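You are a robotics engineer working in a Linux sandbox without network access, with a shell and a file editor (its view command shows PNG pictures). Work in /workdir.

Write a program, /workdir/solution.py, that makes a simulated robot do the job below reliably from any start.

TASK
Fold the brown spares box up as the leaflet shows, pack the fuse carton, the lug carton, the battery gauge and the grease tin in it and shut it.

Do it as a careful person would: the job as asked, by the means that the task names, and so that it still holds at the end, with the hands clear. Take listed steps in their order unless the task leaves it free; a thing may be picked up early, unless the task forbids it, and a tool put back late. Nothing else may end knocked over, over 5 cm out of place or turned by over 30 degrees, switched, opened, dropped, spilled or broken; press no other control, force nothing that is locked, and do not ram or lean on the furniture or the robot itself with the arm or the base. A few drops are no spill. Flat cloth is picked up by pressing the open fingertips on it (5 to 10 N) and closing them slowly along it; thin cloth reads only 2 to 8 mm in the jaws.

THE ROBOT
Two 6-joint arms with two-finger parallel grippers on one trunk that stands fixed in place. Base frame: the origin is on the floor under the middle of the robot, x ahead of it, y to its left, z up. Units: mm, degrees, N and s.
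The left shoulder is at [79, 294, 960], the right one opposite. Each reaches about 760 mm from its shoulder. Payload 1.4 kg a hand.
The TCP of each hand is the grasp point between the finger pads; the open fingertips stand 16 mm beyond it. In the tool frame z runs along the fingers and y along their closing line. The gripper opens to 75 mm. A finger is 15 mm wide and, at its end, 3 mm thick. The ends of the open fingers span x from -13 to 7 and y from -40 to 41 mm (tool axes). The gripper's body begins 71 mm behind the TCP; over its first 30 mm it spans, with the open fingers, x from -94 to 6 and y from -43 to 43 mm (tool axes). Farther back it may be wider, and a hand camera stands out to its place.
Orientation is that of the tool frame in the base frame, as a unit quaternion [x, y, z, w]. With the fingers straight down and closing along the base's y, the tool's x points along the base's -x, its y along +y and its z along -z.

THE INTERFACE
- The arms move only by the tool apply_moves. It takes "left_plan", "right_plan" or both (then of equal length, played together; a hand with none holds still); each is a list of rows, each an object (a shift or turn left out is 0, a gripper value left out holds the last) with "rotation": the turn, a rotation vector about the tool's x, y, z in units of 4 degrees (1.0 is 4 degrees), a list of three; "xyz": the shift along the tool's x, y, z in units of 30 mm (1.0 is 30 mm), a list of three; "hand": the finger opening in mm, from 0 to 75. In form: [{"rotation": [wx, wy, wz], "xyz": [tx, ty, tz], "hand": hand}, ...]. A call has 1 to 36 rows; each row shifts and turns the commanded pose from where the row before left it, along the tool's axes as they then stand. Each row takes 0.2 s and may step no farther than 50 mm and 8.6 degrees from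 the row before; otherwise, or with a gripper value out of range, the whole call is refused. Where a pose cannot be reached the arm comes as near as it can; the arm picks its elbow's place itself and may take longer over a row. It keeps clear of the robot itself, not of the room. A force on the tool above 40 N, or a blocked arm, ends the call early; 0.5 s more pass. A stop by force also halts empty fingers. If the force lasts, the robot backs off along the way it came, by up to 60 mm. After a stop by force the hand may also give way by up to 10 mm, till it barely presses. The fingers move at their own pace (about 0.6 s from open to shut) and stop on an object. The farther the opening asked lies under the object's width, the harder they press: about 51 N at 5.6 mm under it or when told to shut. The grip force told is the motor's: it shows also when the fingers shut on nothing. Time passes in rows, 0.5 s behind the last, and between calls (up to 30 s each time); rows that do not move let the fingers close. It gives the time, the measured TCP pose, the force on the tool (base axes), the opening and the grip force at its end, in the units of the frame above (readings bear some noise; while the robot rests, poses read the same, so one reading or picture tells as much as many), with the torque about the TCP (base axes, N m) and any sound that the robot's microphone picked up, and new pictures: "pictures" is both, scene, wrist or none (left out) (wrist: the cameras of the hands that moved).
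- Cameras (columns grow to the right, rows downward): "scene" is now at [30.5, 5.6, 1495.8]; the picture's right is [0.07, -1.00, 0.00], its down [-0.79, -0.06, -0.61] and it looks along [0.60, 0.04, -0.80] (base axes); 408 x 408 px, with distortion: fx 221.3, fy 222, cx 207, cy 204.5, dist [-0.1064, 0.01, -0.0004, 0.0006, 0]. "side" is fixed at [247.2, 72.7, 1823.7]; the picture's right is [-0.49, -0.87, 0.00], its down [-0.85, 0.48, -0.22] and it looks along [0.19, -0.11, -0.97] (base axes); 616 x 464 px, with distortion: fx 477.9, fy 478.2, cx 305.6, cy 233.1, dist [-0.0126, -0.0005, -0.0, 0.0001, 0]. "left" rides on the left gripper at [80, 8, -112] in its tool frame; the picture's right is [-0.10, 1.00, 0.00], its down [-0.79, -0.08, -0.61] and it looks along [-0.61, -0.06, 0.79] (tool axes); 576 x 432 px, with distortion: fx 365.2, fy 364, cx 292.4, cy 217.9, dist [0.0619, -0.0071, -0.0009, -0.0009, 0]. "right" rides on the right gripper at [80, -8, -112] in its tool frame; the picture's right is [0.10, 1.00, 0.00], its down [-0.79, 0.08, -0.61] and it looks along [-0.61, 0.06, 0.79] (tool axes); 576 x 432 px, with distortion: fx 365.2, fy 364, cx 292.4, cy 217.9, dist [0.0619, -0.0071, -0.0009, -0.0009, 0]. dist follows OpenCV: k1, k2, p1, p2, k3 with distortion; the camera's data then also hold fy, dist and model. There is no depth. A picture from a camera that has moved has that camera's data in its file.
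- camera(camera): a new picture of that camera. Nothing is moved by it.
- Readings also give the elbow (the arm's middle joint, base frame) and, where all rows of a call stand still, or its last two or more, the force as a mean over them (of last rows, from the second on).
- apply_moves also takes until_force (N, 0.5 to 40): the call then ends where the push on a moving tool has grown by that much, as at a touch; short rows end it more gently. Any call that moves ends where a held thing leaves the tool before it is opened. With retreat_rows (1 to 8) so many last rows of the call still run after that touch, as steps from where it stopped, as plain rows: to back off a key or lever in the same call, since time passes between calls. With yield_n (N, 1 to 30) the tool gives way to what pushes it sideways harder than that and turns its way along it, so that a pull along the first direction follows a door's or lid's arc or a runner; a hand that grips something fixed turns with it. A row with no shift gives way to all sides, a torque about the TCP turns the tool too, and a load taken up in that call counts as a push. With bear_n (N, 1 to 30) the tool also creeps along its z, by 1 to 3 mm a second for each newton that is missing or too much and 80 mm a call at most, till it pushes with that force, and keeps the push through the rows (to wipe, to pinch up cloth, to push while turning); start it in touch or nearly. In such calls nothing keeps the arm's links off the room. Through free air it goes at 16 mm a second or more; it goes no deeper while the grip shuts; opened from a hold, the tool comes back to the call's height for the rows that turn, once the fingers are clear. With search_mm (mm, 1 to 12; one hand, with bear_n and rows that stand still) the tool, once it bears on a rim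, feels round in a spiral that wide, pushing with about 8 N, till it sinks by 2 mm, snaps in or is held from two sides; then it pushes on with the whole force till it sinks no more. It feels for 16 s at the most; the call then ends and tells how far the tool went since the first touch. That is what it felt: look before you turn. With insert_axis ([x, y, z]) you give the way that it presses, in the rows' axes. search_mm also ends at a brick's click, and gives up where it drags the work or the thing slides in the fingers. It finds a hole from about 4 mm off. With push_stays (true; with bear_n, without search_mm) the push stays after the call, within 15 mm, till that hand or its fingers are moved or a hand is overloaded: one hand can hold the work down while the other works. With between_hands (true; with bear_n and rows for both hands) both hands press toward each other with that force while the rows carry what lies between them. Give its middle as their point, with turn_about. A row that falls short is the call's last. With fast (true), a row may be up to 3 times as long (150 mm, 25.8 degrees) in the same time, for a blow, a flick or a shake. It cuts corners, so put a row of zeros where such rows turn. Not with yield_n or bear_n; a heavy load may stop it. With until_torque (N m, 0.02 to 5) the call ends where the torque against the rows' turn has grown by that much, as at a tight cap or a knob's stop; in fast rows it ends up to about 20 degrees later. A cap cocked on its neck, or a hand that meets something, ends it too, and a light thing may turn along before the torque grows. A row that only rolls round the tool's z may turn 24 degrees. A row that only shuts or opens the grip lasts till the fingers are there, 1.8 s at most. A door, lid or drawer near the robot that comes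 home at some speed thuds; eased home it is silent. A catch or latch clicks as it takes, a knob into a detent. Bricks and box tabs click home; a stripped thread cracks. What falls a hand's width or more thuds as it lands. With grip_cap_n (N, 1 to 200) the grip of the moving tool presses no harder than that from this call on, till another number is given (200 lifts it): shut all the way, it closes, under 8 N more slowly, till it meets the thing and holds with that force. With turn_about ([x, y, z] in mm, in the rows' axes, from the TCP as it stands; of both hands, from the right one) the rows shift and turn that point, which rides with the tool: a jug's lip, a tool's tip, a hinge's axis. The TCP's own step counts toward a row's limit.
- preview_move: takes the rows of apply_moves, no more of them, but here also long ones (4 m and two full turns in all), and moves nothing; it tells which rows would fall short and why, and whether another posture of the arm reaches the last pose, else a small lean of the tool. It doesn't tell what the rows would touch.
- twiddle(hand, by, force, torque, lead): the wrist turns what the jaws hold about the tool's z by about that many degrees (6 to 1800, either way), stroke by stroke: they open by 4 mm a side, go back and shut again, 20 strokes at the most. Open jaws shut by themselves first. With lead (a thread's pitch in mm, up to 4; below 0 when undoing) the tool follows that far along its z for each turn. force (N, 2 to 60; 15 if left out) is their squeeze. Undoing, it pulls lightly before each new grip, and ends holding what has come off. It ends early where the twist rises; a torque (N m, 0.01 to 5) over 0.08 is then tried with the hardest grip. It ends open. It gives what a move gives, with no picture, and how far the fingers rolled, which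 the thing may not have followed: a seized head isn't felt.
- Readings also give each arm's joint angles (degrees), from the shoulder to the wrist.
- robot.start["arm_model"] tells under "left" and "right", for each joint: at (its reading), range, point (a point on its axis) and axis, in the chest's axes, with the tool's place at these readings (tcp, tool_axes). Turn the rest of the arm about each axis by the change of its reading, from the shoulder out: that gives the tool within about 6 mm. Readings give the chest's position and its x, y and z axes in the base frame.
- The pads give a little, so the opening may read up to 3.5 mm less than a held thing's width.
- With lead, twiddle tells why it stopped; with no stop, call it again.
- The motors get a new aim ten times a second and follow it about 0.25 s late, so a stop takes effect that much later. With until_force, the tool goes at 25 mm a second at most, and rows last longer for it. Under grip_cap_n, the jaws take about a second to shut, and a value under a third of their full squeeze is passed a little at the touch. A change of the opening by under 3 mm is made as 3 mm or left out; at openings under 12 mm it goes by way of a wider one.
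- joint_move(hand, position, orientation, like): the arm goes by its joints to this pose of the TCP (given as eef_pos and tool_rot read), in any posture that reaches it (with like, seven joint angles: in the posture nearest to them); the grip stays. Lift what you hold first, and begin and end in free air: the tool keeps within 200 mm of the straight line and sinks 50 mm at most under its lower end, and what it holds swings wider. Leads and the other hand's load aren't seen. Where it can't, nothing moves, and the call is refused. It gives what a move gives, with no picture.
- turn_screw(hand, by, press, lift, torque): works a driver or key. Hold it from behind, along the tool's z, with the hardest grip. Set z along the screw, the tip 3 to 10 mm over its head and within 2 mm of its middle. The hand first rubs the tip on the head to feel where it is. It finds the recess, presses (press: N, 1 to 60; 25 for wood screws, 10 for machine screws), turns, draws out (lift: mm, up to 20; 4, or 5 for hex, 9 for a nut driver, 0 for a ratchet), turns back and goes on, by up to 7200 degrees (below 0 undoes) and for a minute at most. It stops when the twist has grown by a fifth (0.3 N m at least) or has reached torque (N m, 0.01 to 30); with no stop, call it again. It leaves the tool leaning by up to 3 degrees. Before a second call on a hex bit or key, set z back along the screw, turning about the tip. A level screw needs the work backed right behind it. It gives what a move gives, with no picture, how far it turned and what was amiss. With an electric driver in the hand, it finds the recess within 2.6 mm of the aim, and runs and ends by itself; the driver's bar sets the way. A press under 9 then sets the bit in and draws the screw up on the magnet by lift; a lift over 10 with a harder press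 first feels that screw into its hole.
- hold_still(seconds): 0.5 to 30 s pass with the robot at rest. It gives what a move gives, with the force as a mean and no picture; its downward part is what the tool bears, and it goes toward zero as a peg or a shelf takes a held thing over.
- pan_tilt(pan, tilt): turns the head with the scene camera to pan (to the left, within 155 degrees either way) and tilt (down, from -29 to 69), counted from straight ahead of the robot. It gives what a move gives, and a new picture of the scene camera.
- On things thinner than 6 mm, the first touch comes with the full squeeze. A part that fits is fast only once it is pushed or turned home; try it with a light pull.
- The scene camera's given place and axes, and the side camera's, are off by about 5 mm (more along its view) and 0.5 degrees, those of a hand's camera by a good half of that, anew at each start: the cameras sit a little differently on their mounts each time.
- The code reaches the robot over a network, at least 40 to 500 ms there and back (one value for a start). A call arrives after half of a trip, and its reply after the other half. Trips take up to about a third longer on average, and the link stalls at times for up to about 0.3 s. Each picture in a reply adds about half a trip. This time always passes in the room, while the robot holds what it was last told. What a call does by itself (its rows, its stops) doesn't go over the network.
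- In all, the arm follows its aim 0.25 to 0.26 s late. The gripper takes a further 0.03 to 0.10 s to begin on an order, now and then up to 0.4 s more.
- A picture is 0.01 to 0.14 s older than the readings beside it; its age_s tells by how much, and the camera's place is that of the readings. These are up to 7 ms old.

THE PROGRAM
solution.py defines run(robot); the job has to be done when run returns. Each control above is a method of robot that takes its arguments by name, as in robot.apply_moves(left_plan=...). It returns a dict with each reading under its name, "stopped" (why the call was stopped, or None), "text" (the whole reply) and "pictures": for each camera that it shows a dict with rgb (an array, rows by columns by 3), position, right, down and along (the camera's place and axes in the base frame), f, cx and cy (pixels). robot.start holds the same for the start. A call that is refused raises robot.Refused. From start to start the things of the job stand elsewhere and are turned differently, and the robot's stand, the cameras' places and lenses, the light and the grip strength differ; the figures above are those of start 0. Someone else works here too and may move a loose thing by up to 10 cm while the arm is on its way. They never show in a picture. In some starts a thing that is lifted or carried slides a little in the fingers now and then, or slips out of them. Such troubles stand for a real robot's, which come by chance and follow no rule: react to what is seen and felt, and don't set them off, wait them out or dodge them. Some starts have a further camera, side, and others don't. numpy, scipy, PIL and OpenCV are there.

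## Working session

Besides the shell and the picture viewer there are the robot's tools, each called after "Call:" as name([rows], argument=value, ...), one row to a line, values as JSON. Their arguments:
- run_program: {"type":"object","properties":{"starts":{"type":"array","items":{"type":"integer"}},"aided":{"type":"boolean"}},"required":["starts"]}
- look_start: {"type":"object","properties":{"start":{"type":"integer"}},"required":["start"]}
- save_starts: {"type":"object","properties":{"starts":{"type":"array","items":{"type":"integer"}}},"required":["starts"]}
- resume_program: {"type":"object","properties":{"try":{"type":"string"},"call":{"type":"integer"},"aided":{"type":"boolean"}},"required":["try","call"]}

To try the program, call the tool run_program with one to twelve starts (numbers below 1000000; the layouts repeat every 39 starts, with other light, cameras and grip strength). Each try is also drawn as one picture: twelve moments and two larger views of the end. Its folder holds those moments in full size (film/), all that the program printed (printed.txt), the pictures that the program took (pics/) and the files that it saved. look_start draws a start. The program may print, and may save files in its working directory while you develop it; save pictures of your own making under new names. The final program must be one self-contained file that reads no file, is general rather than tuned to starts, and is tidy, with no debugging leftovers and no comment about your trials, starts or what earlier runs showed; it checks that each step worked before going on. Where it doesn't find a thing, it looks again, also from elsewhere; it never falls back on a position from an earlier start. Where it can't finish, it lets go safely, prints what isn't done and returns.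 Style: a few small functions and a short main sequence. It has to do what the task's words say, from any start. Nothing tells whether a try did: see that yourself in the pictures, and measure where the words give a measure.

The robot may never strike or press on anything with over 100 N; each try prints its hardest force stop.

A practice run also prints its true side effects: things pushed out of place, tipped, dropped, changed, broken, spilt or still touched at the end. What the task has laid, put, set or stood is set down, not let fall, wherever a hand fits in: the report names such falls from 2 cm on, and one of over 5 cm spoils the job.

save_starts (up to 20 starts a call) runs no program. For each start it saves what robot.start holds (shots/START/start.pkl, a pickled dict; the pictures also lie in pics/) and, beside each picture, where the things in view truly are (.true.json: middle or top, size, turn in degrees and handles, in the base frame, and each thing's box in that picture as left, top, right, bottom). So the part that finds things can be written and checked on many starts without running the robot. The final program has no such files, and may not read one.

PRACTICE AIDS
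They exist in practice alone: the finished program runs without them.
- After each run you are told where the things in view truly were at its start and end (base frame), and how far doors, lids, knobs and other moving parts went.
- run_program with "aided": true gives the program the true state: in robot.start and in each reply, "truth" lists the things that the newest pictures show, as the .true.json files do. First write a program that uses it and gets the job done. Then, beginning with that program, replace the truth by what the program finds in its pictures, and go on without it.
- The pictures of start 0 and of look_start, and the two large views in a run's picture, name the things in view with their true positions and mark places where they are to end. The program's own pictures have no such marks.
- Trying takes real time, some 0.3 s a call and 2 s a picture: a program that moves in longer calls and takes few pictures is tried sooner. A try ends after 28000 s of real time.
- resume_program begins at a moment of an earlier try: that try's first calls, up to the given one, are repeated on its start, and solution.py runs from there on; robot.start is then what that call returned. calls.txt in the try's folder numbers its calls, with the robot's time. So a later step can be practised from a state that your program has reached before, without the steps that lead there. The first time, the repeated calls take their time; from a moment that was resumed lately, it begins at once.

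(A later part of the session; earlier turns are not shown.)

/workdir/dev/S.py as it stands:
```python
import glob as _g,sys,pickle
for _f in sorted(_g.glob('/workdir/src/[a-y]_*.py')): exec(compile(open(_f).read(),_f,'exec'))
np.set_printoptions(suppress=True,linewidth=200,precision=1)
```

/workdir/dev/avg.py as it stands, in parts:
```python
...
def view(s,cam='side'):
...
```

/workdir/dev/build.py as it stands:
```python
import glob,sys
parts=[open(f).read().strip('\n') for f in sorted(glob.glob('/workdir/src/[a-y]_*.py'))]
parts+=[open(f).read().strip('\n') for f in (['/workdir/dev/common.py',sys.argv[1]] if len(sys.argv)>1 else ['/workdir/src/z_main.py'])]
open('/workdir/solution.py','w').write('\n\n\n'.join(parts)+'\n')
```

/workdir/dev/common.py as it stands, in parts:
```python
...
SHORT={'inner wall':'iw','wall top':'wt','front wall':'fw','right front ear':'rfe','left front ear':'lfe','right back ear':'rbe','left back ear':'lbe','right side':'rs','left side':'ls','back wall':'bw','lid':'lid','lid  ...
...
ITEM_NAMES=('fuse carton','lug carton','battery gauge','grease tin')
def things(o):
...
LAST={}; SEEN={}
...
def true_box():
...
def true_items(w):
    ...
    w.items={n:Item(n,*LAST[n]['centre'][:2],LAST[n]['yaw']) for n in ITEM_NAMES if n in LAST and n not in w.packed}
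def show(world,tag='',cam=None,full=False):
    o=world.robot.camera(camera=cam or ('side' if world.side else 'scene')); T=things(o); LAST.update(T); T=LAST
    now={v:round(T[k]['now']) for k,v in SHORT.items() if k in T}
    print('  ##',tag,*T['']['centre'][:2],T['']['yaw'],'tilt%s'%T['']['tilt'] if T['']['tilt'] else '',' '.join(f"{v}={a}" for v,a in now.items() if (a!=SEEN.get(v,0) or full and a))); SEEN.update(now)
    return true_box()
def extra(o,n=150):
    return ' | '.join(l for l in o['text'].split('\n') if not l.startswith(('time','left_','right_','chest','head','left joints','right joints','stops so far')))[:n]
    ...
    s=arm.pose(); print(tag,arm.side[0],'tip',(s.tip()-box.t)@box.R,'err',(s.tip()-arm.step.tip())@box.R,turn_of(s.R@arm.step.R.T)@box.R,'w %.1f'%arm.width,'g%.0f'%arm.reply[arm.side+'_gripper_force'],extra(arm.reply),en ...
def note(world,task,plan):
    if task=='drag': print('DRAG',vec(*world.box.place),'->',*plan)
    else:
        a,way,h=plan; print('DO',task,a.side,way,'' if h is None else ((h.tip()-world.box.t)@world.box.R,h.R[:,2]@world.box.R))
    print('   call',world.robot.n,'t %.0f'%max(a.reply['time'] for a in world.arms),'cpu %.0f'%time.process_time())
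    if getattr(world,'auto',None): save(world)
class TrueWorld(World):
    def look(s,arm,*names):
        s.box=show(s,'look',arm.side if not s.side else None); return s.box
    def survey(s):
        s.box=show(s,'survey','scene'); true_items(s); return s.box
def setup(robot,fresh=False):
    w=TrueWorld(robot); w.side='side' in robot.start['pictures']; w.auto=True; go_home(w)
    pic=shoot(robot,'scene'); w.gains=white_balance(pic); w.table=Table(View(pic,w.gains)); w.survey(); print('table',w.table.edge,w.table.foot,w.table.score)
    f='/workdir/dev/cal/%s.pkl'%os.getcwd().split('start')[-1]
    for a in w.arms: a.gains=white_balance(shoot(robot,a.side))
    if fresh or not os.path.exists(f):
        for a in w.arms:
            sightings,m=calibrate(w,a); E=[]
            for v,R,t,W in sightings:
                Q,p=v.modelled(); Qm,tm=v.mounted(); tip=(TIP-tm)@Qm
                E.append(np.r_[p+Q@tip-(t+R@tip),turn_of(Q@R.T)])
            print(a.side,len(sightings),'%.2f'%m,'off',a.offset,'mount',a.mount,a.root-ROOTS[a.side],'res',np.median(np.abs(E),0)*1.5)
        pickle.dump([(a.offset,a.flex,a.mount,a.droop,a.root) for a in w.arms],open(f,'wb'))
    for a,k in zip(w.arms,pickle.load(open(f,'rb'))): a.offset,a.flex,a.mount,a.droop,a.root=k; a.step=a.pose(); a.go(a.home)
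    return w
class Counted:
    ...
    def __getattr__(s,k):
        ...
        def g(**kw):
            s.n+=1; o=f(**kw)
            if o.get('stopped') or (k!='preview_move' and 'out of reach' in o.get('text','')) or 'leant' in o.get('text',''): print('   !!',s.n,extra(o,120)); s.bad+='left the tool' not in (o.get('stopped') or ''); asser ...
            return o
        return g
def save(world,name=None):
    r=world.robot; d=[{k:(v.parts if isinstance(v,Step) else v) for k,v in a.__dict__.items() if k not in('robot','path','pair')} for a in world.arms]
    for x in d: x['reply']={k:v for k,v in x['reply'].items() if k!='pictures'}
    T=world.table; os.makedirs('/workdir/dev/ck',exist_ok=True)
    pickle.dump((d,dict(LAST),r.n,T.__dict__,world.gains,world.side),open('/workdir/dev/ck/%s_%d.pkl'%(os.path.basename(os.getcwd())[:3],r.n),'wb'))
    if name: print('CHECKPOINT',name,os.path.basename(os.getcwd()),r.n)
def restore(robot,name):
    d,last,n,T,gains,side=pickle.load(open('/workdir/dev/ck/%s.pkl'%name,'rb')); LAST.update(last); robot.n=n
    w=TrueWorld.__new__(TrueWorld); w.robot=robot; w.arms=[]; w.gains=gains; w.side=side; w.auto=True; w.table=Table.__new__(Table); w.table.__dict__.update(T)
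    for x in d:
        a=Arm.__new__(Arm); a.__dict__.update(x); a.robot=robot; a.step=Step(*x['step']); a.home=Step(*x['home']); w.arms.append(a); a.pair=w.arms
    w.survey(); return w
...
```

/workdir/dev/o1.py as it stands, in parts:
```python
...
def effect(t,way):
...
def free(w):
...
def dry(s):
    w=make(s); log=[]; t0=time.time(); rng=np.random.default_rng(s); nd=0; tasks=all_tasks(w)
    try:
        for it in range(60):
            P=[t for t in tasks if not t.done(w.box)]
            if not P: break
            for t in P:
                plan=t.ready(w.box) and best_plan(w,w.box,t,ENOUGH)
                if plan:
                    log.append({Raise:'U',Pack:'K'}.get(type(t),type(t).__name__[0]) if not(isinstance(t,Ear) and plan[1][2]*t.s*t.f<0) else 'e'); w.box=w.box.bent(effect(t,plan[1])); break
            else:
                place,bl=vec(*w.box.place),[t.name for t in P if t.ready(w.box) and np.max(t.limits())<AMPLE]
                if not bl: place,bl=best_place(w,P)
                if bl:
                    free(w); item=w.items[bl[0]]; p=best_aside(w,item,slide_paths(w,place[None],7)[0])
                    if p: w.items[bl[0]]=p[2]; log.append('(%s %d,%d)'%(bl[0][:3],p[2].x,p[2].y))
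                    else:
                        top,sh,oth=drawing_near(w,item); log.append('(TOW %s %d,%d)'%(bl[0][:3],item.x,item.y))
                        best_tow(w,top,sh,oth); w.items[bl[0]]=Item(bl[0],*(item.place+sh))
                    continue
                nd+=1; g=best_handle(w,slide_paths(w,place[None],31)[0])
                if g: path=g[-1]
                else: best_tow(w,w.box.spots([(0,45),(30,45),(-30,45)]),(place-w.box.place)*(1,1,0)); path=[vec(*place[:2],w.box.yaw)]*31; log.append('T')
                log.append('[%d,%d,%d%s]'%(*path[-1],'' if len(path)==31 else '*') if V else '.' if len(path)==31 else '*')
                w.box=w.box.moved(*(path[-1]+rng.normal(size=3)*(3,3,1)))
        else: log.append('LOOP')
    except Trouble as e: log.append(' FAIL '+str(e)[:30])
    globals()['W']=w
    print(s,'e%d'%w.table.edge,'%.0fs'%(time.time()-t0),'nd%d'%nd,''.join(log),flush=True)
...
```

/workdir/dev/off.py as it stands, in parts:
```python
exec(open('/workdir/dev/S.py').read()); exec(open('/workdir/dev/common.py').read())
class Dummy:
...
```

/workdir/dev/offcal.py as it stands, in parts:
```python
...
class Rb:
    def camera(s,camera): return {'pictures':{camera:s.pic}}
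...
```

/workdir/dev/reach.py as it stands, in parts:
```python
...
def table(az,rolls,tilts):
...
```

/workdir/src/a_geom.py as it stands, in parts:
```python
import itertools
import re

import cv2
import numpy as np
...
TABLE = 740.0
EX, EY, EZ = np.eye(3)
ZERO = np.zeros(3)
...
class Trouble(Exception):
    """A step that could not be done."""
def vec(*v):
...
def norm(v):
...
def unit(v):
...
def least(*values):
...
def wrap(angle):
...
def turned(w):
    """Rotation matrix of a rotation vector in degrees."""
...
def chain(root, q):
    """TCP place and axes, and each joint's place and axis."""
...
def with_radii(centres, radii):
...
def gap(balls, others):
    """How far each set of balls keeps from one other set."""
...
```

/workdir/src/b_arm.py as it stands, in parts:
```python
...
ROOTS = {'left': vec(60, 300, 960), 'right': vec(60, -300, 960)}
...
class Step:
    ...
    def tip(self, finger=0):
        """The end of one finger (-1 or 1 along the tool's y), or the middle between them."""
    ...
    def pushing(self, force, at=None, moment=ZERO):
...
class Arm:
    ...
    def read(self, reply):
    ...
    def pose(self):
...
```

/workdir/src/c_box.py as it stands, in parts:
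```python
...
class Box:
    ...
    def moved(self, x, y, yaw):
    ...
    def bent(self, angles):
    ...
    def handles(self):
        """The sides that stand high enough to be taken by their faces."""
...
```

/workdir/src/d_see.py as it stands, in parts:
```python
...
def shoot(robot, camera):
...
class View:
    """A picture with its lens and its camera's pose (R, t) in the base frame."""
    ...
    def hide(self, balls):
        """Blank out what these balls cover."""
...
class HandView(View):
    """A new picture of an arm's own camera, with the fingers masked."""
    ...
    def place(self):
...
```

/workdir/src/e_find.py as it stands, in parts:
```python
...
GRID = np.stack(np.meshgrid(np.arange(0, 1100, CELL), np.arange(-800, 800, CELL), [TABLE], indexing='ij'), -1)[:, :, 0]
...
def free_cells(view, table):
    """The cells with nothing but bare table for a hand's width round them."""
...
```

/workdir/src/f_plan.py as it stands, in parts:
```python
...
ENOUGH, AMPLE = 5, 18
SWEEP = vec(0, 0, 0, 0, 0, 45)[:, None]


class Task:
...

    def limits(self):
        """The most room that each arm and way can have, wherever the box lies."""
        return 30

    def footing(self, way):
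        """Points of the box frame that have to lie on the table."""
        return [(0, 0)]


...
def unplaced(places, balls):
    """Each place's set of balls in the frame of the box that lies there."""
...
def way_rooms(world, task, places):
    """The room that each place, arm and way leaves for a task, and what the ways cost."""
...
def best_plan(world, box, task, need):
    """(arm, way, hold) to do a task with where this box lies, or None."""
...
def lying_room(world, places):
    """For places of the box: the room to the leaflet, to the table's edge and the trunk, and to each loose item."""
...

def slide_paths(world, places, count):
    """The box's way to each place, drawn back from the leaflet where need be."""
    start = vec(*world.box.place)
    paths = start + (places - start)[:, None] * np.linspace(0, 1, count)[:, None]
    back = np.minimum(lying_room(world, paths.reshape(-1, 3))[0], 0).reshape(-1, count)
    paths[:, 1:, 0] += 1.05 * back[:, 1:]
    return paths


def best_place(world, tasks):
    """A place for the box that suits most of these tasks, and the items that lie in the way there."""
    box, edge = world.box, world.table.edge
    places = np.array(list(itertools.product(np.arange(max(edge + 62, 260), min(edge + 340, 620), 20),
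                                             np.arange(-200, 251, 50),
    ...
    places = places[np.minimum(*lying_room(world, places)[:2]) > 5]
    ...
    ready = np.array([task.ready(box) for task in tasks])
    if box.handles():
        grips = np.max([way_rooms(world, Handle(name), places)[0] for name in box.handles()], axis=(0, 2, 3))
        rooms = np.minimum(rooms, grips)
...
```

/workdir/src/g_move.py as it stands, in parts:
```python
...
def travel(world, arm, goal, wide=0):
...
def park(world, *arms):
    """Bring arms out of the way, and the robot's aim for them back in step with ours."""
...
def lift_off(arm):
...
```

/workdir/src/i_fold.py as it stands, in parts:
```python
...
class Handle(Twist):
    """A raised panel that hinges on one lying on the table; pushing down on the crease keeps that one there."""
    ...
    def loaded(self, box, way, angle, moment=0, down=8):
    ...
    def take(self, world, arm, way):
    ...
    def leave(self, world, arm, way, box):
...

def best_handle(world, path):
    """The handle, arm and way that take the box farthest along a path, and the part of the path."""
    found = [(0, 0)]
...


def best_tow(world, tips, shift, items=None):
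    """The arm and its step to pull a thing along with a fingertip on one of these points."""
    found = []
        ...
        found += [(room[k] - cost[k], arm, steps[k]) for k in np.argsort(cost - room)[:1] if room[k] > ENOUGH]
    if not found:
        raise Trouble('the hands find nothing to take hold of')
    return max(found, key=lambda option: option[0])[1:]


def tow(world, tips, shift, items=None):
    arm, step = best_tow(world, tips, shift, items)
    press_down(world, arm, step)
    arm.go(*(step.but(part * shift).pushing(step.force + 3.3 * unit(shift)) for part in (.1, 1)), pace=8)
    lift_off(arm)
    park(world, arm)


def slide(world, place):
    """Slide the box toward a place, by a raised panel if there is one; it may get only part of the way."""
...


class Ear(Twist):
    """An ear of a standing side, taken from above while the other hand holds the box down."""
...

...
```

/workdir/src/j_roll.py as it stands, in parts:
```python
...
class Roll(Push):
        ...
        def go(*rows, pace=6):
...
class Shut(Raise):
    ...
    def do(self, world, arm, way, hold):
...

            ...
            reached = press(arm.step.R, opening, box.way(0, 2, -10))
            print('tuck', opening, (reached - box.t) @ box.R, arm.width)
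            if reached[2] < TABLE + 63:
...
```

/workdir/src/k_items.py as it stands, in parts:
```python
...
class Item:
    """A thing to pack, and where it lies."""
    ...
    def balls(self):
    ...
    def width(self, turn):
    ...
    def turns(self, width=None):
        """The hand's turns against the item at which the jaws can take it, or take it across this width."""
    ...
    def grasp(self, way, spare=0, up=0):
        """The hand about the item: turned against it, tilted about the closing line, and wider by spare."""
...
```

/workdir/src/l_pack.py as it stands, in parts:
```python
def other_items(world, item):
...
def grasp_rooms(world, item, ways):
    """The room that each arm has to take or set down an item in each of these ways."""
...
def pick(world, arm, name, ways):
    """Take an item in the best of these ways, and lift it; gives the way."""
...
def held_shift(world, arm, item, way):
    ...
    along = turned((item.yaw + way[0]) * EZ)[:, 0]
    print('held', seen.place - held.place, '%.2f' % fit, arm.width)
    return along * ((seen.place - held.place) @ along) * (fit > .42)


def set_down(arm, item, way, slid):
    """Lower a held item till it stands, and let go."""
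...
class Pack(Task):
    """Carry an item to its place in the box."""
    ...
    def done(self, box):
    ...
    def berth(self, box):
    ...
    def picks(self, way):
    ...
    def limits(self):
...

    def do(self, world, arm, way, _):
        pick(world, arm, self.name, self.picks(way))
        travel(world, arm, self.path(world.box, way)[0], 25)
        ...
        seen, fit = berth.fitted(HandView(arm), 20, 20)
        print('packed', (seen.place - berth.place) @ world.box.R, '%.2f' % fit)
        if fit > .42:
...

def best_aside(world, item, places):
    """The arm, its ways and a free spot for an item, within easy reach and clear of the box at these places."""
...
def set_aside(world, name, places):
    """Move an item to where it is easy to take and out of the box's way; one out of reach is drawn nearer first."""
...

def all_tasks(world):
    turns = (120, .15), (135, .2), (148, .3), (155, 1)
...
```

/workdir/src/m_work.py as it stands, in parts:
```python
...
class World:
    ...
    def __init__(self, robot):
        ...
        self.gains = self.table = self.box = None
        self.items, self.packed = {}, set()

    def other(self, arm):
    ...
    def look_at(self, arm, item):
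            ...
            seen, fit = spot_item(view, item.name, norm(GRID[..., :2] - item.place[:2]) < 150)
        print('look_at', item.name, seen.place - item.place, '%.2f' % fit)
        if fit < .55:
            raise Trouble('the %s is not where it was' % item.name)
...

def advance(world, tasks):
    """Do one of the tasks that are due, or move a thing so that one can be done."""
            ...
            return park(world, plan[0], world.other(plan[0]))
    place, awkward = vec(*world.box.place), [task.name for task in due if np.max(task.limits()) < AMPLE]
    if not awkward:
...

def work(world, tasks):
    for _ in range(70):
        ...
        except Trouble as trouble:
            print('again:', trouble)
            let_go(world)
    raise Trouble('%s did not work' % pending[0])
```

```bash
cd /workdir && python3 - <<'E'
def sub(p,a,b):
    s=open(p).read(); assert a in s,(p,a); open(p,'w').write(s.replace(a,b))
sub('src/m_work.py',"if np.max(task.limits()) < AMPLE]","if isinstance(task, Pack) and task.awkward()]")
sub('dev/o1.py',"np.max(t.limits())<AMPLE","isinstance(t,Pack) and t.awkward()")
sub('src/l_pack.py',"    def do(self, world, arm, way, _):\n        pick","    def awkward(self):\n        return self.limits()[:, 0].max() < AMPLE\n\n    def do(self, world, arm, way, _):\n        pick")
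E
cat /tmp/a.txt; cd dev; export OMP_NUM_THREADS=1 OPENBLAS_NUM_THREADS=1; (python3 o1.py 6 15 29 33 35 > /tmp/a.txt 2>&1 &) ; python3 o1.py  36 37 38 21 20; sleep 45; cat /tmp/a.txt
```

```text
36 e222 37s nd5 (fus 352,544)T.PPWWE.eEPRP.PPWW.eLUKKKK.S
37 e234 39s nd4 PPWWE(fus 320,544).eEPRPPPW.eWL.UKKKK.S
38 e194 36s nd7 PW(gre 352,-544).P.WE.ee.EPRPPPW*WL.UKKK(bat 352,-544)K.S
21 e230 87s nd6 PP.WWE(bat 352,-544)*EE(gre 416,-448).ePRPPPW*.WL.UKKKKS
20 e322 74s nd8 (gre 416,-544)T.PW.P.WEE.eePRPPW.P*.W.LUKK(lug 416,448)K(bat 416,-448)KS
15 e326 309s nd11 PW*T.*T.T.T.T.T.T.T.T.(fus 448,416)(fus 416,544)(fus 416,448)(fus 416,544)(fus 416,448)(fus 416,544)(fus 416,448)(fus 416,544)(fus 416,448)(fus 416,544)(fus 416,448)(fus 416,544)(fus 416,448)(fus 416,544)(fus 416,448)(fus 416,544)(fus 416,448)(fus 416,544)(fus 416,448)(fus 416,544)(fus 416,448)(fus 416,544)(fus 416,448)(fus 416,544)(fus 416,448)(fus 416,544)(fus 416,448)(fus 416,544)(fus 416,448)(fus 416,544)(fus 416,448)(fus 416,544)(fus 416,448)(fus 416,544)(fus 416,448)(fus 416,544)(fus 416,448)(fus 416,544)(fus 416,448)(fus 416,544)(fus 416,448)(fus 416,544)(fus 416,448)(fus 416,544)(fus 416,448)(fus 416,544)(fus 416,448)LOOP
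29 e274 35s nd6 T.PW.P.WEE.eePRPP.PWWLUKK.K(bat 352,-544)KS
33 e326 46s nd9 (bat 416,-544)(gre 512,-512)T.PW.P*WE.Ee.EPRPPW.P*WL.UKKKK.S
35 e362 18s nd6 (lug 448,480)T.PW*.PWE.EEPRPW.EPPWLUKKK(gre 448,-416)*KS
36 e222 40s nd5 (fus 352,544)T.PPWWE.eEPRP.PPWW.eLUKKKK.S
37 e234 37s nd4 PPWWE(fus 320,544).eEPRPPPW.eWL.UKKKK.S
38 e194 26s nd6 PW(gre 352,-544).P.WE.ee.EPRPPPW*WL.UKKK FAIL there is no place on the table
```

```bash
cd /workdir/dev; pkill -f o1.py; sed -i 's/for it in range(60):/for it in range(N):/; s/^V=len/N=60; V=len/' o1.py; cat > o6.py <<'E'
__name__='x'; exec(open('o1.py').read())
V=True; N=6; dry(15); w=W; print(w.box.place,w.box.handles(),{n:i.place for n,i in w.items.items()})
P=[t for t in all_tasks(w) if not t.done(w.box)]; print(best_place(w,P))
H=Handle(w.box.handles()[0])
for yaw in range(-60,240,20):
    pl=np.array([(x,y,yaw+120) for x in (400,460) for y in range(-200,251,50)],float); r=way_rooms(w,H,pl)[0].max(2).clip(-1); print(yaw+120,' '.join('%2d/%2d'%tuple(x) for x in r))
N=60; dry(38); w=W;print({n:i.place for n,i in w.items.items()},[Pack(w,n,[]).limits() for n in w.items],w.table.foot)
E
export OMP_NUM_THREADS=1 OPENBLAS_NUM_THREADS=1; python3 o6.py | sed 's/np.float64//g'
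```

```text
15 e326 19s nd4 PW[455,212,-179*]T[448,200,-178][446,201,-182*]T[448,200,-182]LOOP
((454.2822549577079), (202.18606682463027), (-183.43337609790632)) [('side', -1)] {'fuse carton': array([ 394.,  507., -105.]), 'lug carton': array([550., 574., 144.]), 'battery gauge': array([ 494., -172., -145.]), 'grease tin': array([ 606., -201.,   44.])}
(array([ 448. ,  200. , -228.4]), [])
60 -1/30 18/30 21/30 30/30 30/30 30/30 30/30 30/30 30/30 30/-1 -1/30 29/30 30/30 30/30 30/30 30/30 30/30 30/30 30/24 30/-1
80 -1/30 -1/30 11/30 30/30 30/30 30/30 30/30 30/30 30/30 30/30 -1/30 -1/30 15/30 30/30 30/30 30/30 30/30 30/30 30/30 30/30
100 -1/30 -1/30 -1/30 18/30 30/30 30/30 30/30 30/30 30/30 30/30 -1/30 -1/30 -1/30 -1/17 30/30 30/30 30/30 30/30 30/30 30/30
120 -1/30 -1/30 -1/30 -1/30 -1/30 30/30 30/30 30/30 30/30 30/30 -1/30 -1/30 -1/14 -1/30 -1/30 -1/30 30/30 30/30 30/30 30/30
140 -1/30 -1/30 -1/ 8 -1/30 -1/30 -1/30  4/30 30/30 30/30 30/30 -1/30 -1/30 -1/26 -1/30 -1/30 -1/30 -1/30  4/30 30/30 30/30
160 -1/30 -1/21 -1/30 -1/30 -1/30 -1/30  9/30 17/30 28/30 30/24 -1/30 -1/14 -1/30 -1/30 -1/30 -1/30 -1/30 -1/30 -1/-1  6/-1
180 -1/30  1/30 30/30 30/30 30/30 30/30 30/30 30/ 1 30/-1 30/-1 -1/-1 -1/10 -1/ 9  9/ 2 23/15 22/ 9 21/-1 12/-1 -1/-1 -1/-1
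200 12/11 30/17 30/ 9 30/-1 30/-1 30/-1 30/-1 30/-1 30/-1 30/-1 -1/-1 30/-1 30/-1 30/-1 30/-1 30/-1 30/-1 30/-1 30/-1 30/-1
220 30/30 30/30 30/ 4 30/-1 30/-1 30/-1 30/-1 30/-1 30/-1 30/-1 23/23 30/ 4 30/-1 30/-1 30/-1 30/-1 30/-1 30/-1 30/-1 30/-1
240 30/30 30/30 30/30 30/30 30/-1 30/-1 30/-1 30/-1 30/-1 30/-1 30/30 30/30 30/30 30/-1 30/-1 30/-1 30/-1 30/-1 30/-1 30/-1
260 30/30 30/30 30/30 30/30 30/30 30/18 30/-1 30/-1 30/-1 30/-1 30/30 30/30 30/30 30/30 30/30 30/-1 30/-1 30/-1 30/-1 30/-1
280 30/30 30/30 30/30 30/30 30/30 30/30 30/11 30/-1 30/-1 30/-1 30/30 30/30 30/30 30/30 30/30 30/30 30/15 30/-1 30/-1 30/-1
300 30/30 30/30 30/30 30/30 30/30 30/30 30/21 30/18 30/-1 30/-1 24/30 30/30 30/30 30/30 30/30 30/30 30/30 30/29 30/-1 30/-1
320 18/18 18/18 18/18 18/18 18/18 18/18 18/18 18/18 18/18 18/-1 30/30 30/30 30/30 30/30 30/30 30/30 30/30 30/30 30/30 30/14
340 -1/-1 -1/-1 -1/-1 -1/-1 -1/-1 -1/-1 -1/-1 -1/-1 -1/-1 -1/-1 30/30 30/30 30/30 30/30 30/30 30/30 30/30 30/30 30/30 30/30
38 e194 26s nd7 PW(gre 352,-544)[400,-50,-183]P[400,-150,-152]WE[380,-50,-181]ee[420,-50,-181]EPRPPPW[251,-122,-59*]WL[300,-150,-14]UKKK(bat 352,-544)K[340,-50,-15]S
{} [] [578.5  99.5 740. ]
```

```bash
cd /workdir && python3 - <<'E'
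def sub(p,a,b):
    s=open(p).read(); assert a in s,(p,a); open(p,'w').write(s.replace(a,b))
def cut(p,a,b,new):
    s=open(p).read(); i=s.index(a); j=s.index(b,i) if b else len(s); open(p,'w').write(s[:i]+new+s[j:])
sub('src/f_plan.py',"\nSWEEP = vec(0, 0, 0, 0, 0, 45)[:, None]","")
cut('src/f_plan.py',"def slide_paths",None,'''def slide_paths(world, start, places, count):
    """The box's way to each place, drawn back from the leaflet where need be."""
    paths = start + (places - start)[:, None] * np.linspace(0, 1, count)[:, None]
    back = np.minimum(lying_room(world, paths.reshape(-1, 3))[0], 0).reshape(-1, count)
    paths[:, 1:, 0] += 1.05 * back[:, 1:]
    return paths


def slide_rooms(world, start, places):
    """For slides to these places: whether the box stays on the table, and which items are in its way."""
    _, firm, items = lying_room(world, slide_paths(world, start, places, 7)[:, 1:].reshape(-1, 3))
    items = items.reshape(len(places), 6, len(world.items)) - vec(0, 0, 0, 0, 0, 40)[:, None]
    return firm.reshape(-1, 6).min(1) > -10, (items < 0).any(1)


def slide_length(start, places):
    return norm((places - start) * (1, 1, 4))


def open_places(world):
    """Places where the box can lie, and be slid on from."""
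    box, edge = world.box, world.table.edge
    places = np.array(list(itertools.product(np.arange(max(edge + 62, 260), min(edge + 340, 620), 20),
                                             np.arange(-225, 251, 50) + world.rng.uniform(0, 50),
                                             box.yaw + (np.arange(-180, 181, 15) if box.handles() else ZERO[:1]))))
    places = places[np.minimum(*lying_room(world, places)[:2]) > 5]
    for name in box.handles()[:1]:
        grips = [way_rooms(world, Handle(name), places)[0] for name in box.handles()]
        places = places[np.max(grips, axis=(0, 2, 3)) > ENOUGH + 6]
    return places


def good_places(world, tasks, places):
    """Those of the places where a task that is due can be done, the ones that suit most tasks first."""
    box, start = world.box, vec(*world.box.place)
    rooms = np.array([way_rooms(world, task, places)[0].max((1, 2), initial=-99) for task in tasks])
    ready = np.array([task.ready(box) for task in tasks])
    score = np.where(ready, 1, .4) @ np.interp(rooms, (ENOUGH, AMPLE, 30), (0, 1, 1.1))
    score -= 1.5 * slide_rooms(world, start, places)[1].sum(1) + slide_length(start, places) / 500
    for need, count in ((AMPLE, 25), (ENOUGH + 4, 120)):
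        for k in [k for k in np.argsort(-score) if (rooms[ready, k] >= need).any()][:count]:
            if any(best_plan(world, box.moved(*places[k]), task, need * .7)
                   for task, room in zip(tasks, rooms[:, k]) if room >= need and task.ready(box)):
                yield places[k]
''')
sub('src/f_plan.py',"    for name in box.handles()[:1]:\n","    if box.handles():\n")
cut('src/i_fold.py',"def best_handle","def best_tow",'''def best_handle(world, path, need):
    """The handle, arm and way that take the box along a path, or None."""
    found = []
    for handle in map(Handle, world.box.handles()):
        rooms, costs = way_rooms(world, handle, path)
        rooms = rooms.min(0)
        found += [(rooms[i, k] - costs[k], handle, world.arms[i], handle.ways[k][1]) for i, k in np.argwhere(rooms >= need)]
    return max(found, key=lambda option: option[0])[1:] if found else None


''')
sub('src/i_fold.py','''    if not found:
        raise Trouble('the hands find nothing to take hold of')
    return max(found, key=lambda option: option[0])[1:]


def tow(world, tips, shift, items=None):
    arm, step = best_tow(world, tips, shift, items)
''','''    return max(found, key=lambda option: option[0])[1:] if found else None


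def tow(world, arm, step, shift):
''')
cut('src/i_fold.py',"def slide(","class Ear",'''def slide(world, handle, arm, way, path):
    """Slide the box along a path by a raised side."""
    box = handle.take(world, arm, way)
    boxes = [box.moved(*p) for p in path + np.linspace(vec(*box.place) - path[0], 0, len(path))]
    drag = .8 + .3 * len(world.packed)
    arm.go(*(handle.loaded(b, way, 89, 0, 1).pushing(drag * unit(b.t - a.t)) for a, b in zip(boxes, boxes[1:])), pace=18)
    handle.leave(world, arm, way, boxes[-1])
    park(world, arm)


def sliding(world, start, place, need=ENOUGH):
    """A move that takes the box from one place to another, or None."""
    path = slide_paths(world, start, place[None], int(slide_length(start, place) / 35) + 3)[0]
    grip, shift = best_handle(world, path, need), (place - start) * (1, 1, 0)
    if grip:
        return partial(slide, world, *grip, path)
    if abs(place[2] - start[2]) < 1:
        grip = best_tow(world, world.box.moved(*start).spots([(0, 45), (30, 45), (-30, 45)]), shift)
        return grip and partial(tow, world, *grip, shift)


def first_leg(world, goal, places):
    """The goal, or a place on the way at which to change grip, and the move that takes the box there; or None."""
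    start = vec(*world.box.place)
    firm, blocked = slide_rooms(world, start, places)
    firm &= slide_rooms(world, goal, places)[0] | (places == goal).all(1)
    detour = slide_length(start, places) + slide_length(goal, places) + 200 * blocked.sum(1) + 999 * ~firm
    for k in np.argsort(detour * world.rng.uniform(1, 1.3, len(places)) * (places != goal).any(1))[:50]:
        move = firm[k] and sliding(world, start, places[k])
        if move and ((places[k] == goal).all() or sliding(world, places[k], goal, ENOUGH + 5)):
            return places[k], move


''')
sub('src/a_geom.py',"import re\n","import re\nfrom functools import partial\n")
cut('src/l_pack.py',"def best_aside","def all_tasks",'''def set_aside(world, arm, ways, there, way):
    pick(world, arm, there.name, ways)
    travel(world, arm, there.grasp(way, 0, 75), 25)
    set_down(arm, there, way, ZERO)
    park(world, arm)


def drawing_near(world, item):
    """A move that draws an item toward an arm and away from the box, or None."""
    top, root = vec(item.x, item.y, TABLE + item.size[2]), ROOTS['left' if item.y > world.box.y else 'right']
    shifts, others = 80 * turned(np.arange(0, 360, 20)[:, None] * EZ)[..., 0], other_items(world, item)
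    ends = with_radii(top + shifts, 40)[:, None]
    merit = least(world.box.gap(ends), gap(ends, others) + 50, top[0] + shifts[:, 0] - world.table.edge, 110)
    shift = shifts[np.argmax(merit - norm(top + shifts - root).clip(480))]
    grip = best_tow(world, top[None], shift, others)
    return grip and partial(tow, world, *grip, shift)


def clearing(world, item, path):
    """A move that takes an item within easy reach and out of the way of the box on this path, or None."""
    ways = [(turn, tilt) for turn in item.turns() for tilt in (0, 15, -15, 30, -30, 45, -45)]
    rooms = grasp_rooms(world, item, ways)
    if rooms.max() < ENOUGH:
        return drawing_near(world, item)
    i, k = np.unravel_index((rooms - [.3 * abs(tilt) for _, tilt in ways] + 99 * (rooms >= ENOUGH)).argmax(), rooms.shape)
    arm, ways = world.arms[i], [(turn, ways[k][1]) for turn in item.turns(item.width(ways[k][0]))]
    spots = GRID[::8, ::8][world.free[::8, ::8]]
    clear = world.box.moved(0, 0, 0).gap(unplaced(path, with_radii(spots, 46)[None])[:, :, None]).min(0)
    merit = np.minimum(clear, 150) + .3 * abs(spots[:, 1]) - abs(norm((spots - arm.root)[:, :2]) - 380)
    for spot in [spots[k] for k in np.argsort(-merit) if clear[k] > 55][:15]:
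        for yaw in range(0, 180, 30):
            there = Item(item.name, *spot[:2], yaw)
            room = grasp_rooms(world, there, ways)[i]
            if room.max() > AMPLE and not Pack(world, item.name, []).awkward(there):
                return partial(set_aside, world, arm, ways, there, ways[room.argmax()])


''')
cut('src/l_pack.py',"    def limits(self)","    def do(self, world, arm, way, _):\n        pick",'''    def limits(self):
        item = self.world.items[self.name]
        return np.transpose([grasp_rooms(self.world, item, self.picks(way)).max(1) for _, way in self.ways])

    def awkward(self, item):
        return grasp_rooms(self.world, item, self.picks(self.ways[0][1])).max() < AMPLE

''')
cut('src/m_work.py',"def advance","def work",'''def perform(world, task, arm, way, hold):
    task.do(world, arm, way, hold)
    park(world, arm, world.other(arm))


def moves(world, tasks):
    """What could be done next, best first: a task that is due, or moving a thing so that one can be done."""
    due, start = [task for task in tasks if task.ready(world.box)], vec(*world.box.place)
    for task in due:
        plan = best_plan(world, world.box, task, ENOUGH)
        yield plan and partial(perform, world, task, *plan)
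    for task in due:
        if isinstance(task, Pack) and task.awkward(world.items[task.name]):
            yield clearing(world, world.items[task.name], start[None])
    places = open_places(world)
    for goal in itertools.islice(good_places(world, tasks, places), 12):
        leg = first_leg(world, goal, places)
        if leg:
            blocking = list(itertools.compress(world.items.values(), slide_rooms(world, start, leg[0][None])[1][0]))
            yield clearing(world, blocking[0], slide_paths(world, start, leg[0][None], 7)[0]) if blocking else leg[1]


def advance(world, tasks):
    move = next(filter(None, moves(world, tasks)), None)
    if not move:
        raise Trouble('the arms cannot reach for ' + str(tasks[0]))
    note(world, move)
    move()


''')
sub('src/m_work.py',"        self.items, self.packed = {}, set()\n","        self.items, self.packed, self.rng = {}, set(), np.random.default_rng(0)\n")
sub('src/i_fold.py',"    lift_off(arm)\n    park(world, arm)\n","    lift_off(arm)\n    park(world, arm)\n")
cut('dev/common.py',"def note(","class TrueWorld",'''def describe(world,move):
    f,a=move.func,move.args
    if f is perform:
        _,task,arm,way,h=a; return 'DO %s %s %s %s'%(task,arm.side[0],np.hstack(way).round().astype(int),'' if h is None else ((h.tip()-world.box.t)@world.box.R).round())
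    if f is slide: return 'SLIDE %s %s %s'%(a[2].side[0],a[1].name[1],a[-1][-1].round())
    if f is tow: return 'TOW %s %s %s'%(a[1].side[0],a[2].tip().round(),a[3].round())
    return 'ASIDE %s %s'%(a[3].name,a[3].place)
def note(world,move):
    print(describe(world,move),'@%d t%.0f cpu%.0f'%(world.robot.n,max(a.reply['time'] for a in world.arms),time.process_time()))
    if getattr(world,'auto',None): save(world)
''')
cut('dev/o1.py',"            for t in P:","        else: log.append('LOOP')",'''            free(w); m=next(filter(None,moves(w,P)),None)
            if not m: raise Trouble(str(P[0]))
            f,a=m.func,m.args
            if f is perform:
                t,way=a[1],a[3]; log.append({Raise:'U',Pack:'K'}.get(type(t),type(t).__name__[0]) if not(isinstance(t,Ear) and way[2]*t.s*t.f<0) else 'e'); w.box=w.box.bent(effect(t,way))
            elif f is set_aside: w.items[a[3].name]=a[3]; log.append('(%s %d,%d)'%(a[3].name[:3],a[3].x,a[3].y))
            elif f is tow and a[2].tip()[2]>TABLE+10:
                it=min(w.items.values(),key=lambda i:norm(i.place[:2]-a[2].tip()[:2])); w.items[it.name]=Item(it.name,*(it.place+a[3])); log.append('(TOW %s %d,%d)'%(it.name[:3],it.x,it.y))
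            else:
                nd+=1; p=a[-1][-1] if f is slide else vec(*w.box.place)+a[3]; log.append(('T' if f is tow else '.')+('[%d,%d,%d]'%tuple(p) if V else ''))
                w.box=w.box.moved(*(p+rng.normal(size=3)*(4,4,1.5)))
''')
sub('dev/o1.py',"N=60","N=50")
E
cd dev; export OMP_NUM_THREADS=1 OPENBLAS_NUM_THREADS=1; (python3 o1.py 15 29 33 35 2 4 9 11 17 19 21 25 > /tmp/a.txt 2>&1 &) ; timeout 550 python3 o1.py 38 6 0 1 3 8 10 16 18 20 22 24 > /tmp/b.txt 2>&1; cat /tmp/a.txt /tmp/b.txt | cut -c1-200
```

```text
15 e326 43s nd5 PW.PW.E(bat 416,-448).eEePRPPW..PWLUKKK(lug 416,448)KS
29 e274 39s nd7 TPW.P.WEE.eePRPP.PWW.LUKKK(bat 352,-544)K.S
33 e326 43s nd9 (bat 416,-544)(gre 512,-512)TPW.P.W.eEe..E.PRPPW.PWL.UKKKKS
35 e362 28s nd8 (lug 448,512)TPW...PWE.EEePRP.PW..PWLUKKK(gre 448,-416)KS
2 e266 51s nd5 PW(lug 352,544).PWe.eEPRP.ePW.PWL.UKKKKS
4 e314 42s nd7 (lug 384,544)(bat 384,-512)TPW.P.WeeE.EPRPPW.PW.LUKKKK.S
9 e274 42s nd6 (bat 352,-544)TPW(fus 352,544).P.We.EEPRPPW.EPWLUKKK.KS
11 e230 87s nd6 PPW.(gre 352,544).WEE..eEPRPPP.WWL.UKKKKS
17 e370 47s nd8 TPW.PWEE.e.PRPPW.e.PW.LUKK(lug 448,416)K.KS
19 e222 44s nd6 (lug 352,544)TPPW..Wee.EEPRPPPW.W.LUKKKKS
21 e230 75s nd5 PP.WWE(gre 352,-544)(bat 448,-512).ee.EPRPPPW.W.LUKKKKS
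38 e194 32s nd5 PW(gre 352,-544).P.WeE.EePRPPPW.WLUKKK(bat 352,-544)K.S
6 e194 43s nd4 PW(gre 352,-544).PWe.EEPRPPPW.eWL.UKK(fus 352,544)K(bat 352,-544)KS
0 e274 54s nd8 TPW.PW.eE.e.EPRPPW.P.WL.UKKKKS
1 e198 20s nd4 P.PWWE.eePRPPPWW.ELUKKK.KS
3 e198 10s nd1 P.PW FAIL folding the left side
8 e238 86s nd10 TPPWWE.e..E.ePRPP.PW.WL..UKKKK.S
10 e282 54s nd7 PW(bat 352,-544)...PWe.EePRPPW.EP.WL.UKKKKS
16 e290 57s nd7 (fus 384,512)TPW.PW.eE.e.EPRPPW..PWLUKKKKS
18 e278 69s nd9 TPW.PWE..E.e.EPRPPW.P.WL.UKKKKS
20 e322 52s nd5 TPW.PWEE(gre 416,-544).eePRPP.PWW.LUKK(lug 416,448)K(bat 416,-448)KS
22 e274 64s nd5 (bat 384,512)TP.PWWE(gre 352,-544).eEePRPPW.PWL.UKKKKS
```

```bash
cd /workdir && python3 - <<'E'
def sub(p,a,b):
    s=open(p).read(); assert a in s,(p,a); open(p,'w').write(s.replace(a,b))
def cut(p,a,b,new):
    s=open(p).read(); i=s.index(a); j=s.index(b,i) if b else len(s); open(p,'w').write(s[:i]+new+s[j:])
cut('src/i_fold.py',"def first_leg","class Ear",'''def first_leg(world, goal, places, legs):
    """The goal, or a place on the way at which to change grip, and the move that takes the box there; or None."""
    start = vec(*world.box.place)
    firm, blocked = slide_rooms(world, start, places)
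    detour = slide_length(goal, places) + slide_length(start, places) / (legs - 1) + 200 * blocked.sum(1)
    detour *= world.rng.uniform(1, 1.3, len(places)) * (places != goal).any(1)
    for k in [k for k in np.argsort(detour) if firm[k] and slide_length(start, places[k]) > 15][:25 * legs]:
        move = sliding(world, start, places[k])
        if move and (legs > 2 or not detour[k] or sliding(world, places[k], goal, ENOUGH + 5)):
            return places[k], move


''')
sub('src/m_work.py',"""    for goal in itertools.islice(good_places(world, tasks, places), 12):
        leg = first_leg(world, goal, places)
""","""    goals = itertools.tee(itertools.islice(good_places(world, tasks, places), 8))
    for legs, goal in ((legs, goal) for legs, some in zip((2, 3), goals) for goal in some):
        leg = first_leg(world, goal, places, legs)
""")
E
cd dev; pkill -f o1.py; export OMP_NUM_THREADS=1 OPENBLAS_NUM_THREADS=1; cat > o6.py <<'E'
__name__='x'; exec(open('o1.py').read())
V=True; N=4; dry(3); w=W; print(w.box.place,w.box.handles(),{n:i.place for n,i in w.items.items()})
P=[t for t in all_tasks(w) if not t.done(w.box)]; pl=open_places(w); free(w)
for g in itertools.islice(good_places(w,P,pl),5):
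    l=first_leg(w,g,pl,2); print(g,l and (l[0],slide_rooms(w,vec(*w.box.place),l[0][None])))
    if l:
        path=slide_paths(w,vec(*w.box.place),l[0][None],7)[0]
        for it in itertools.compress(w.items.values(),slide_rooms(w,vec(*w.box.place),l[0][None])[1][0]): print(it.name,clearing(w,it,path))
E
python3 o6.py | sed 's/np.float64//g' | cut -c1-200
```

```text
3 e198 3s nd1 P.[360,106,11]PWLOOP
((368.16367648554075), (96.62542424081599), (11.627148270088668)) [('side', 1), ('side', -1)] {'fuse carton': array([ 478.,  471., -136.]), 'lug carton': array([299., 533., -26.]), 'battery gauge': ar
[ 300.   212.4 -153.4] None
[400.  162.4 176.6] (array([320. , 112.4,  41.6]), (array([ True]), array([[False, False, False, False]])))
[ 340.   162.4 -168.4] None
[340.  162.4 191.6] (array([340. , 112.4,  41.6]), (array([ True]), array([[False, False, False, False]])))
[380.  162.4 176.6] (array([360. , 112.4,  26.6]), (array([ True]), array([[False, False, False, False]])))
```

```bash
cd /workdir/dev; export OMP_NUM_THREADS=1 OPENBLAS_NUM_THREADS=1; (timeout 400 python3 o1.py 3 5 7 12 13 14 23 > /tmp/a.txt 2>&1 &) ; timeout 400 python3 o1.py 26 27 28 30 31 32 34 > /tmp/b.txt 2>&1; cat /tmp/a.txt /tmp/b.txt | cut -c1-200
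```

```text
3 e198 84s nd10 P.PW.....W(gre 352,-544).ee(bat 448,-512).EEPRPPPW..WLUKKKKS
5 e230 52s nd5 PW.P.WEE.eePRPPPW.WL.UKKKKS
7 e226 39s nd6 PPW..WE.ee.EPRPPPW.WLUKKKK.S
12 e234 28s nd5 TPW.PWeEe.EPRPPPW.W.LUKKKKS
13 e210 92s nd7 PPW(lug 352,544)..(fus 448,544).WE.Ee(gre 352,-544).ePRPPPW.WL.UKKKKS
14 e190 42s nd5 PW.PWee.E.EPRPPPW.WL.UKKK(gre 352,-544)KS
26 e322 60s nd8 TPW..PWe.eE.EPRPP.W..PWLUKKK(bat 416,-448)KS
27 e322 60s nd9 (fus 416,544)TPW.PWE.eEPRPPW.EP...WL.UKKK(lug 416,448)K.S
28 e198 64s nd5 PW.P(gre 352,-544)(bat 448,-544).WE.EeePRPPPW.WL.UKKKKS
30 e226 66s nd11 PPWWE.......EePRPPPW.E.W.LUKKK.(bat 352,-544)KS
31 e278 37s nd5 (bat 352,-544)(gre 416,-448)TPW..PWeEEPRPPW.EPW.LUKKKKS
32 e322 40s nd7 (lug 416,544)TPW.P.WeE.eEPRPPW.PW.L.UKKKKS
34 e234 59s nd6 TPW.P.WE.eEePRPPPW.WL.UKKKKS
```

```bash
cd /workdir && python3 - <<'E'
def sub(p,a,b):
    s=open(p).read(); assert a in s,(p,a); open(p,'w').write(s.replace(a,b))
def cut(p,a,b,new):
    s=open(p).read(); i=s.index(a); j=s.index(b,i) if b else len(s); open(p,'w').write(s[:i]+new+s[j:])
cut('src/m_work.py',"    places = open_places(world)","def advance",'''    places = np.array([*world.heading, *open_places(world)])
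    goals = itertools.tee(itertools.chain(world.heading, itertools.islice(good_places(world, tasks, places), 8)))
    for legs, goal in ((legs, goal) for legs, some in zip((2, 3), goals) for goal in some):
        leg = first_leg(world, goal, places, legs)
        if leg:
            blocking = list(itertools.compress(world.items.values(), slide_rooms(world, start, leg[0][None])[1][0]))
            world.heading = [goal] if blocking or (leg[0] != goal).any() else []
            yield clearing(world, blocking[0], slide_paths(world, start, leg[0][None], 7)[0]) if blocking else leg[1]


''')
sub('src/m_work.py',"    task.do(world, arm, way, hold)\n","    world.heading = []\n    task.do(world, arm, way, hold)\n")
sub('src/m_work.py',"self.items, self.packed, self.rng = {}, set(), np.random.default_rng(0)","self.items, self.packed, self.heading, self.rng = {}, set(), [], np.random.default_rng(0)")
sub('src/m_work.py',"        print('look_at', item.name, seen.place - item.place, '%.2f' % fit)\n","        print(' look_at', (seen.place - item.place).round(), '%.2f' % fit, end='')\n")
sub('src/l_pack.py',"print('held', seen.place - held.place, '%.2f' % fit, arm.width)","print(' held', (seen.place - held.place).round(), '%.2f' % fit, arm.width, end='')")
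sub('src/l_pack.py',"print('packed', (seen.place - berth.place) @ world.box.R, '%.2f' % fit)","print(' packed', ((seen.place - berth.place) @ world.box.R).round(), '%.2f' % fit, end='')")
sub('src/j_roll.py',"print('tuck', opening, (reached - box.t) @ box.R, arm.width)","print(' z%.0f' % (reached[2] - TABLE), end='')")
cut('dev/common.py',"def show(world","def extra",'''PLACE=[ZERO]
def report(tag='',full=False):
    T=LAST; now={v:round(T[k]['now']) for k,v in SHORT.items() if k in T}; p=vec(*T['']['centre'][:2],T['']['yaw'])
    ch=[f"{v}={a}" for v,a in now.items() if abs(a-SEEN.get(v,0))>1.5 or full and a]; SEEN.update({v:a for v,a in now.items() if abs(a-SEEN.get(v,0))>1.5})
    if norm((p-PLACE[0])*(1,1,2))>3 or full: ch.insert(0,'%d,%d,%d'%tuple(p)); PLACE[0]=p
    print(' %s[%s%s]'%(tag,' '.join(ch),' tilt%s'%T['']['tilt'] if T['']['tilt'] else ''),end='')
def show(world,tag='',cam=None,full=False):
    world.robot.camera(camera=cam or ('side' if world.side else 'scene')); report(tag,full); return true_box()
def keep(world,kind,view,**more):
    pic=world.robot.pic; b=true_box(); old=world.__dict__.get('box') or b
    pickle.dump(dict(kind=kind,pic={**pic,'rgb':cv2.imencode('.png',pic['rgb'])[1]},R=view.R,t=view.t,hidden=np.packbits(np.isnan(view.brown)),prior=(old.place,old.angles),true=(b.place,b.angles),fresh=set(world.robot.fresh),
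        items={n:(LAST[n]['centre'],LAST[n]['yaw']) for n in ITEM_NAMES if n in LAST},balls=[a.balls(a.pose()) for a in world.arms],doing=getattr(world,'doing',''),table=world.table.__dict__,**more),open('look_%04d.pkl'%world.robot.n,'wb'))
''')
cut('dev/common.py',"def note(","def setup",'''def note(world,move):
    world.doing=describe(world,move); print('\\n%d t%.0f'%(world.robot.n,max(a.reply['time'] for a in world.arms)),world.doing,end='')
    if getattr(world,'auto',None): save(world)
def near_yaw(b,old): return b.moved(b.x,b.y,old.yaw+wrap(b.yaw-old.yaw)) if old else b
class TrueWorld(World):
    def look(s,arm,*names):
        v=HandView(arm); keep(s,'look',v,names=names,gains=arm.gains,side=arm.side); report(); s.box=near_yaw(true_box(),s.box); return s.box
    def survey(s):
        v=View(shoot(s.robot,'scene'),s.gains); keep(s,'survey',v,gains=s.gains)
        for a in s.arms: v.hide(a.balls(a.pose()))
        s.free=free_cells(v,s.table); report('S'); s.box=near_yaw(true_box(),s.__dict__.get('box')); true_items(s); return s.box
''')
sub('dev/common.py',"            s.n+=1; o=f(**kw)\n","            s.n+=1; o=f(**kw)\n            if k=='camera':\n                s.pic=o['pictures'][kw['camera']]\n                if o.get('truth'): s.fresh=things(o); LAST.update(s.fresh)\n")
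cut('dev/common.py',"            if o.get('stopped')","            return o","""            if o.get('stopped') or (k!='preview_move' and 'out of reach' in o.get('text','')) or 'leant' in o.get('text',''):
                left='left the tool' in (o.get('stopped') or ''); print(' ~' if left else ' !!%d %s'%(s.n,extra(o,100)),end=''); s.bad+=not left; assert s.bad<8
            for sound in ('click','thud','crack'):
                if sound in o.get('text',''): print(' *'+sound,end='')
""")
sub('dev/common.py',"w.robot=robot; w.arms=[];","w.robot=robot; w.arms=[]; w.heading=[]; w.rng=np.random.default_rng(n);")
sub('dev/common.py',"'%03d'" if False else "open('/workdir/dev/ck/%s_%d.pkl'%(os.path.basename(os.getcwd())[:3],r.n),'wb'))","open('/workdir/dev/ck/%s_%d.pkl'%(os.path.basename(os.getcwd()).replace('_start','s'),r.n),'wb'))")
sub('dev/common.py',"print('table',w.table.edge,w.table.foot,w.table.score)","print('table',w.table.edge,w.table.foot,'%.2f'%w.table.score)")
sub('src/m_work.py',"            print('again:', trouble)\n","            print(' again:', trouble, end='')\n")
E
cat > dev/t14.py <<'E'
def trial(robot):
    w=setup(robot,True); tasks=all_tasks(w); count={}
    def limited(world,move,f=note):
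        f(world,move); k=' '.join(world.doing.split()[:5]) if move.func is perform else 'other'; k=k.split(' [')[0]; count[k]=count.get(k,0)+1
        assert count[k]<(22 if k=='other' else 4)
    globals()['note']=limited
    work(w,tasks); print(); show(w,'end',full=True)
E
python3 dev/build.py dev/t14.py; cd dev; OMP_NUM_THREADS=1 timeout 200 python3 o1.py 30 3 12 27 | cut -c1-200; cd ..
```

```text
30 e226 28s nd6 PPWWE....EeEPRPPPW.WL.UKKKKS
3 e198 66s nd45 P.PW......W...E...................................LOOP
12 e234 29s nd5 TPW.PWeEe.EPRPPPW.W.LUKKKKS
27 e322 46s nd9 (fus 416,544)TPW...PWeE.eEPRPPW.P..WLUKKK(lug 416,448)K.S
```

```bash
cd /workdir && python3 - <<'E'
def cut(p,a,b,new):
    s=open(p).read(); i=s.index(a); j=s.index(b,i) if b else len(s); open(p,'w').write(s[:i]+new+s[j:])
cut('src/i_fold.py',"    start = vec(*world.box.place)\n    firm, blocked","class Ear",'''    start = vec(*world.box.place)
    (firm, blocked), gone, left = slide_rooms(world, start, places), slide_length(start, places), slide_length(goal, places)
    firm &= (gone > 15) & (left < slide_length(start, goal) - 80 if legs > 2 else slide_rooms(world, goal, places)[0])
    detour = (left + gone / (legs - 1) + 200 * blocked.sum(1)) * world.rng.uniform(1, 1.3, len(places)) * (left > 0)
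    for k in [k for k in np.argsort(detour) if firm[k]][:25 * legs]:
        move = sliding(world, start, places[k])
        if move and (legs > 2 or not left[k] or sliding(world, places[k], goal, ENOUGH + 5)):
            return places[k], move


''')
E
python3 dev/build.py dev/t14.py; cd dev; OMP_NUM_THREADS=1 timeout 300 python3 o1.py 3 | cut -c1-700
```

```text
3 e198 23s nd3 P.[360,106,11]PW.[300,112,-18].[300,124,56] FAIL folding the left side
```

```bash
cd /workdir && python3 - <<'E'
def cut(p,a,b,new):
    s=open(p).read(); i=s.index(a); j=s.index(b,i) if b else len(s); open(p,'w').write(s[:i]+new+s[j:])
cut('src/f_plan.py',"    for need, count in",None,'''    for need, count in ((AMPLE, 25), (ENOUGH + 4, 120)):
        fresh = (rooms[ready] >= need).any(0) & (score > -50)
        for _ in range(count if fresh.any() else 0):
            k = np.argmax(score + 99 * fresh)
            if fresh[k] and any(best_plan(world, box.moved(*places[k]), task, need * .7)
                                for task, room in zip(tasks, rooms[:, k]) if room >= need and task.ready(box)):
                yield places[k]
                fresh &= slide_length(places[k], places) > 110
            fresh[k] = False
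''')
s=open('src/f_plan.py').read().replace("(rooms[ready] >= need).any(0) & (score > -50)","(rooms[ready] >= need).any(0)").replace("range(count if fresh.any() else 0)","range(min(count, fresh.sum()))"); open('src/f_plan.py','w').write(s)
s=open('src/m_work.py').read().replace("places), 8)","places), 14)"); open('src/m_work.py','w').write(s)
E
python3 dev/build.py dev/t14.py; cd dev; OMP_NUM_THREADS=1 timeout 300 python3 o1.py 3 | cut -c1-700
```

```text
3 e198 30s nd6 P.[360,106,11]PW.[320,262,86]W.[380,95,11]e(gre 352,-544).[360,54,-4]e(bat 448,-544).[440,-149,24]EEPRPPPW.[420,-37,172]WLUKKKKS
```

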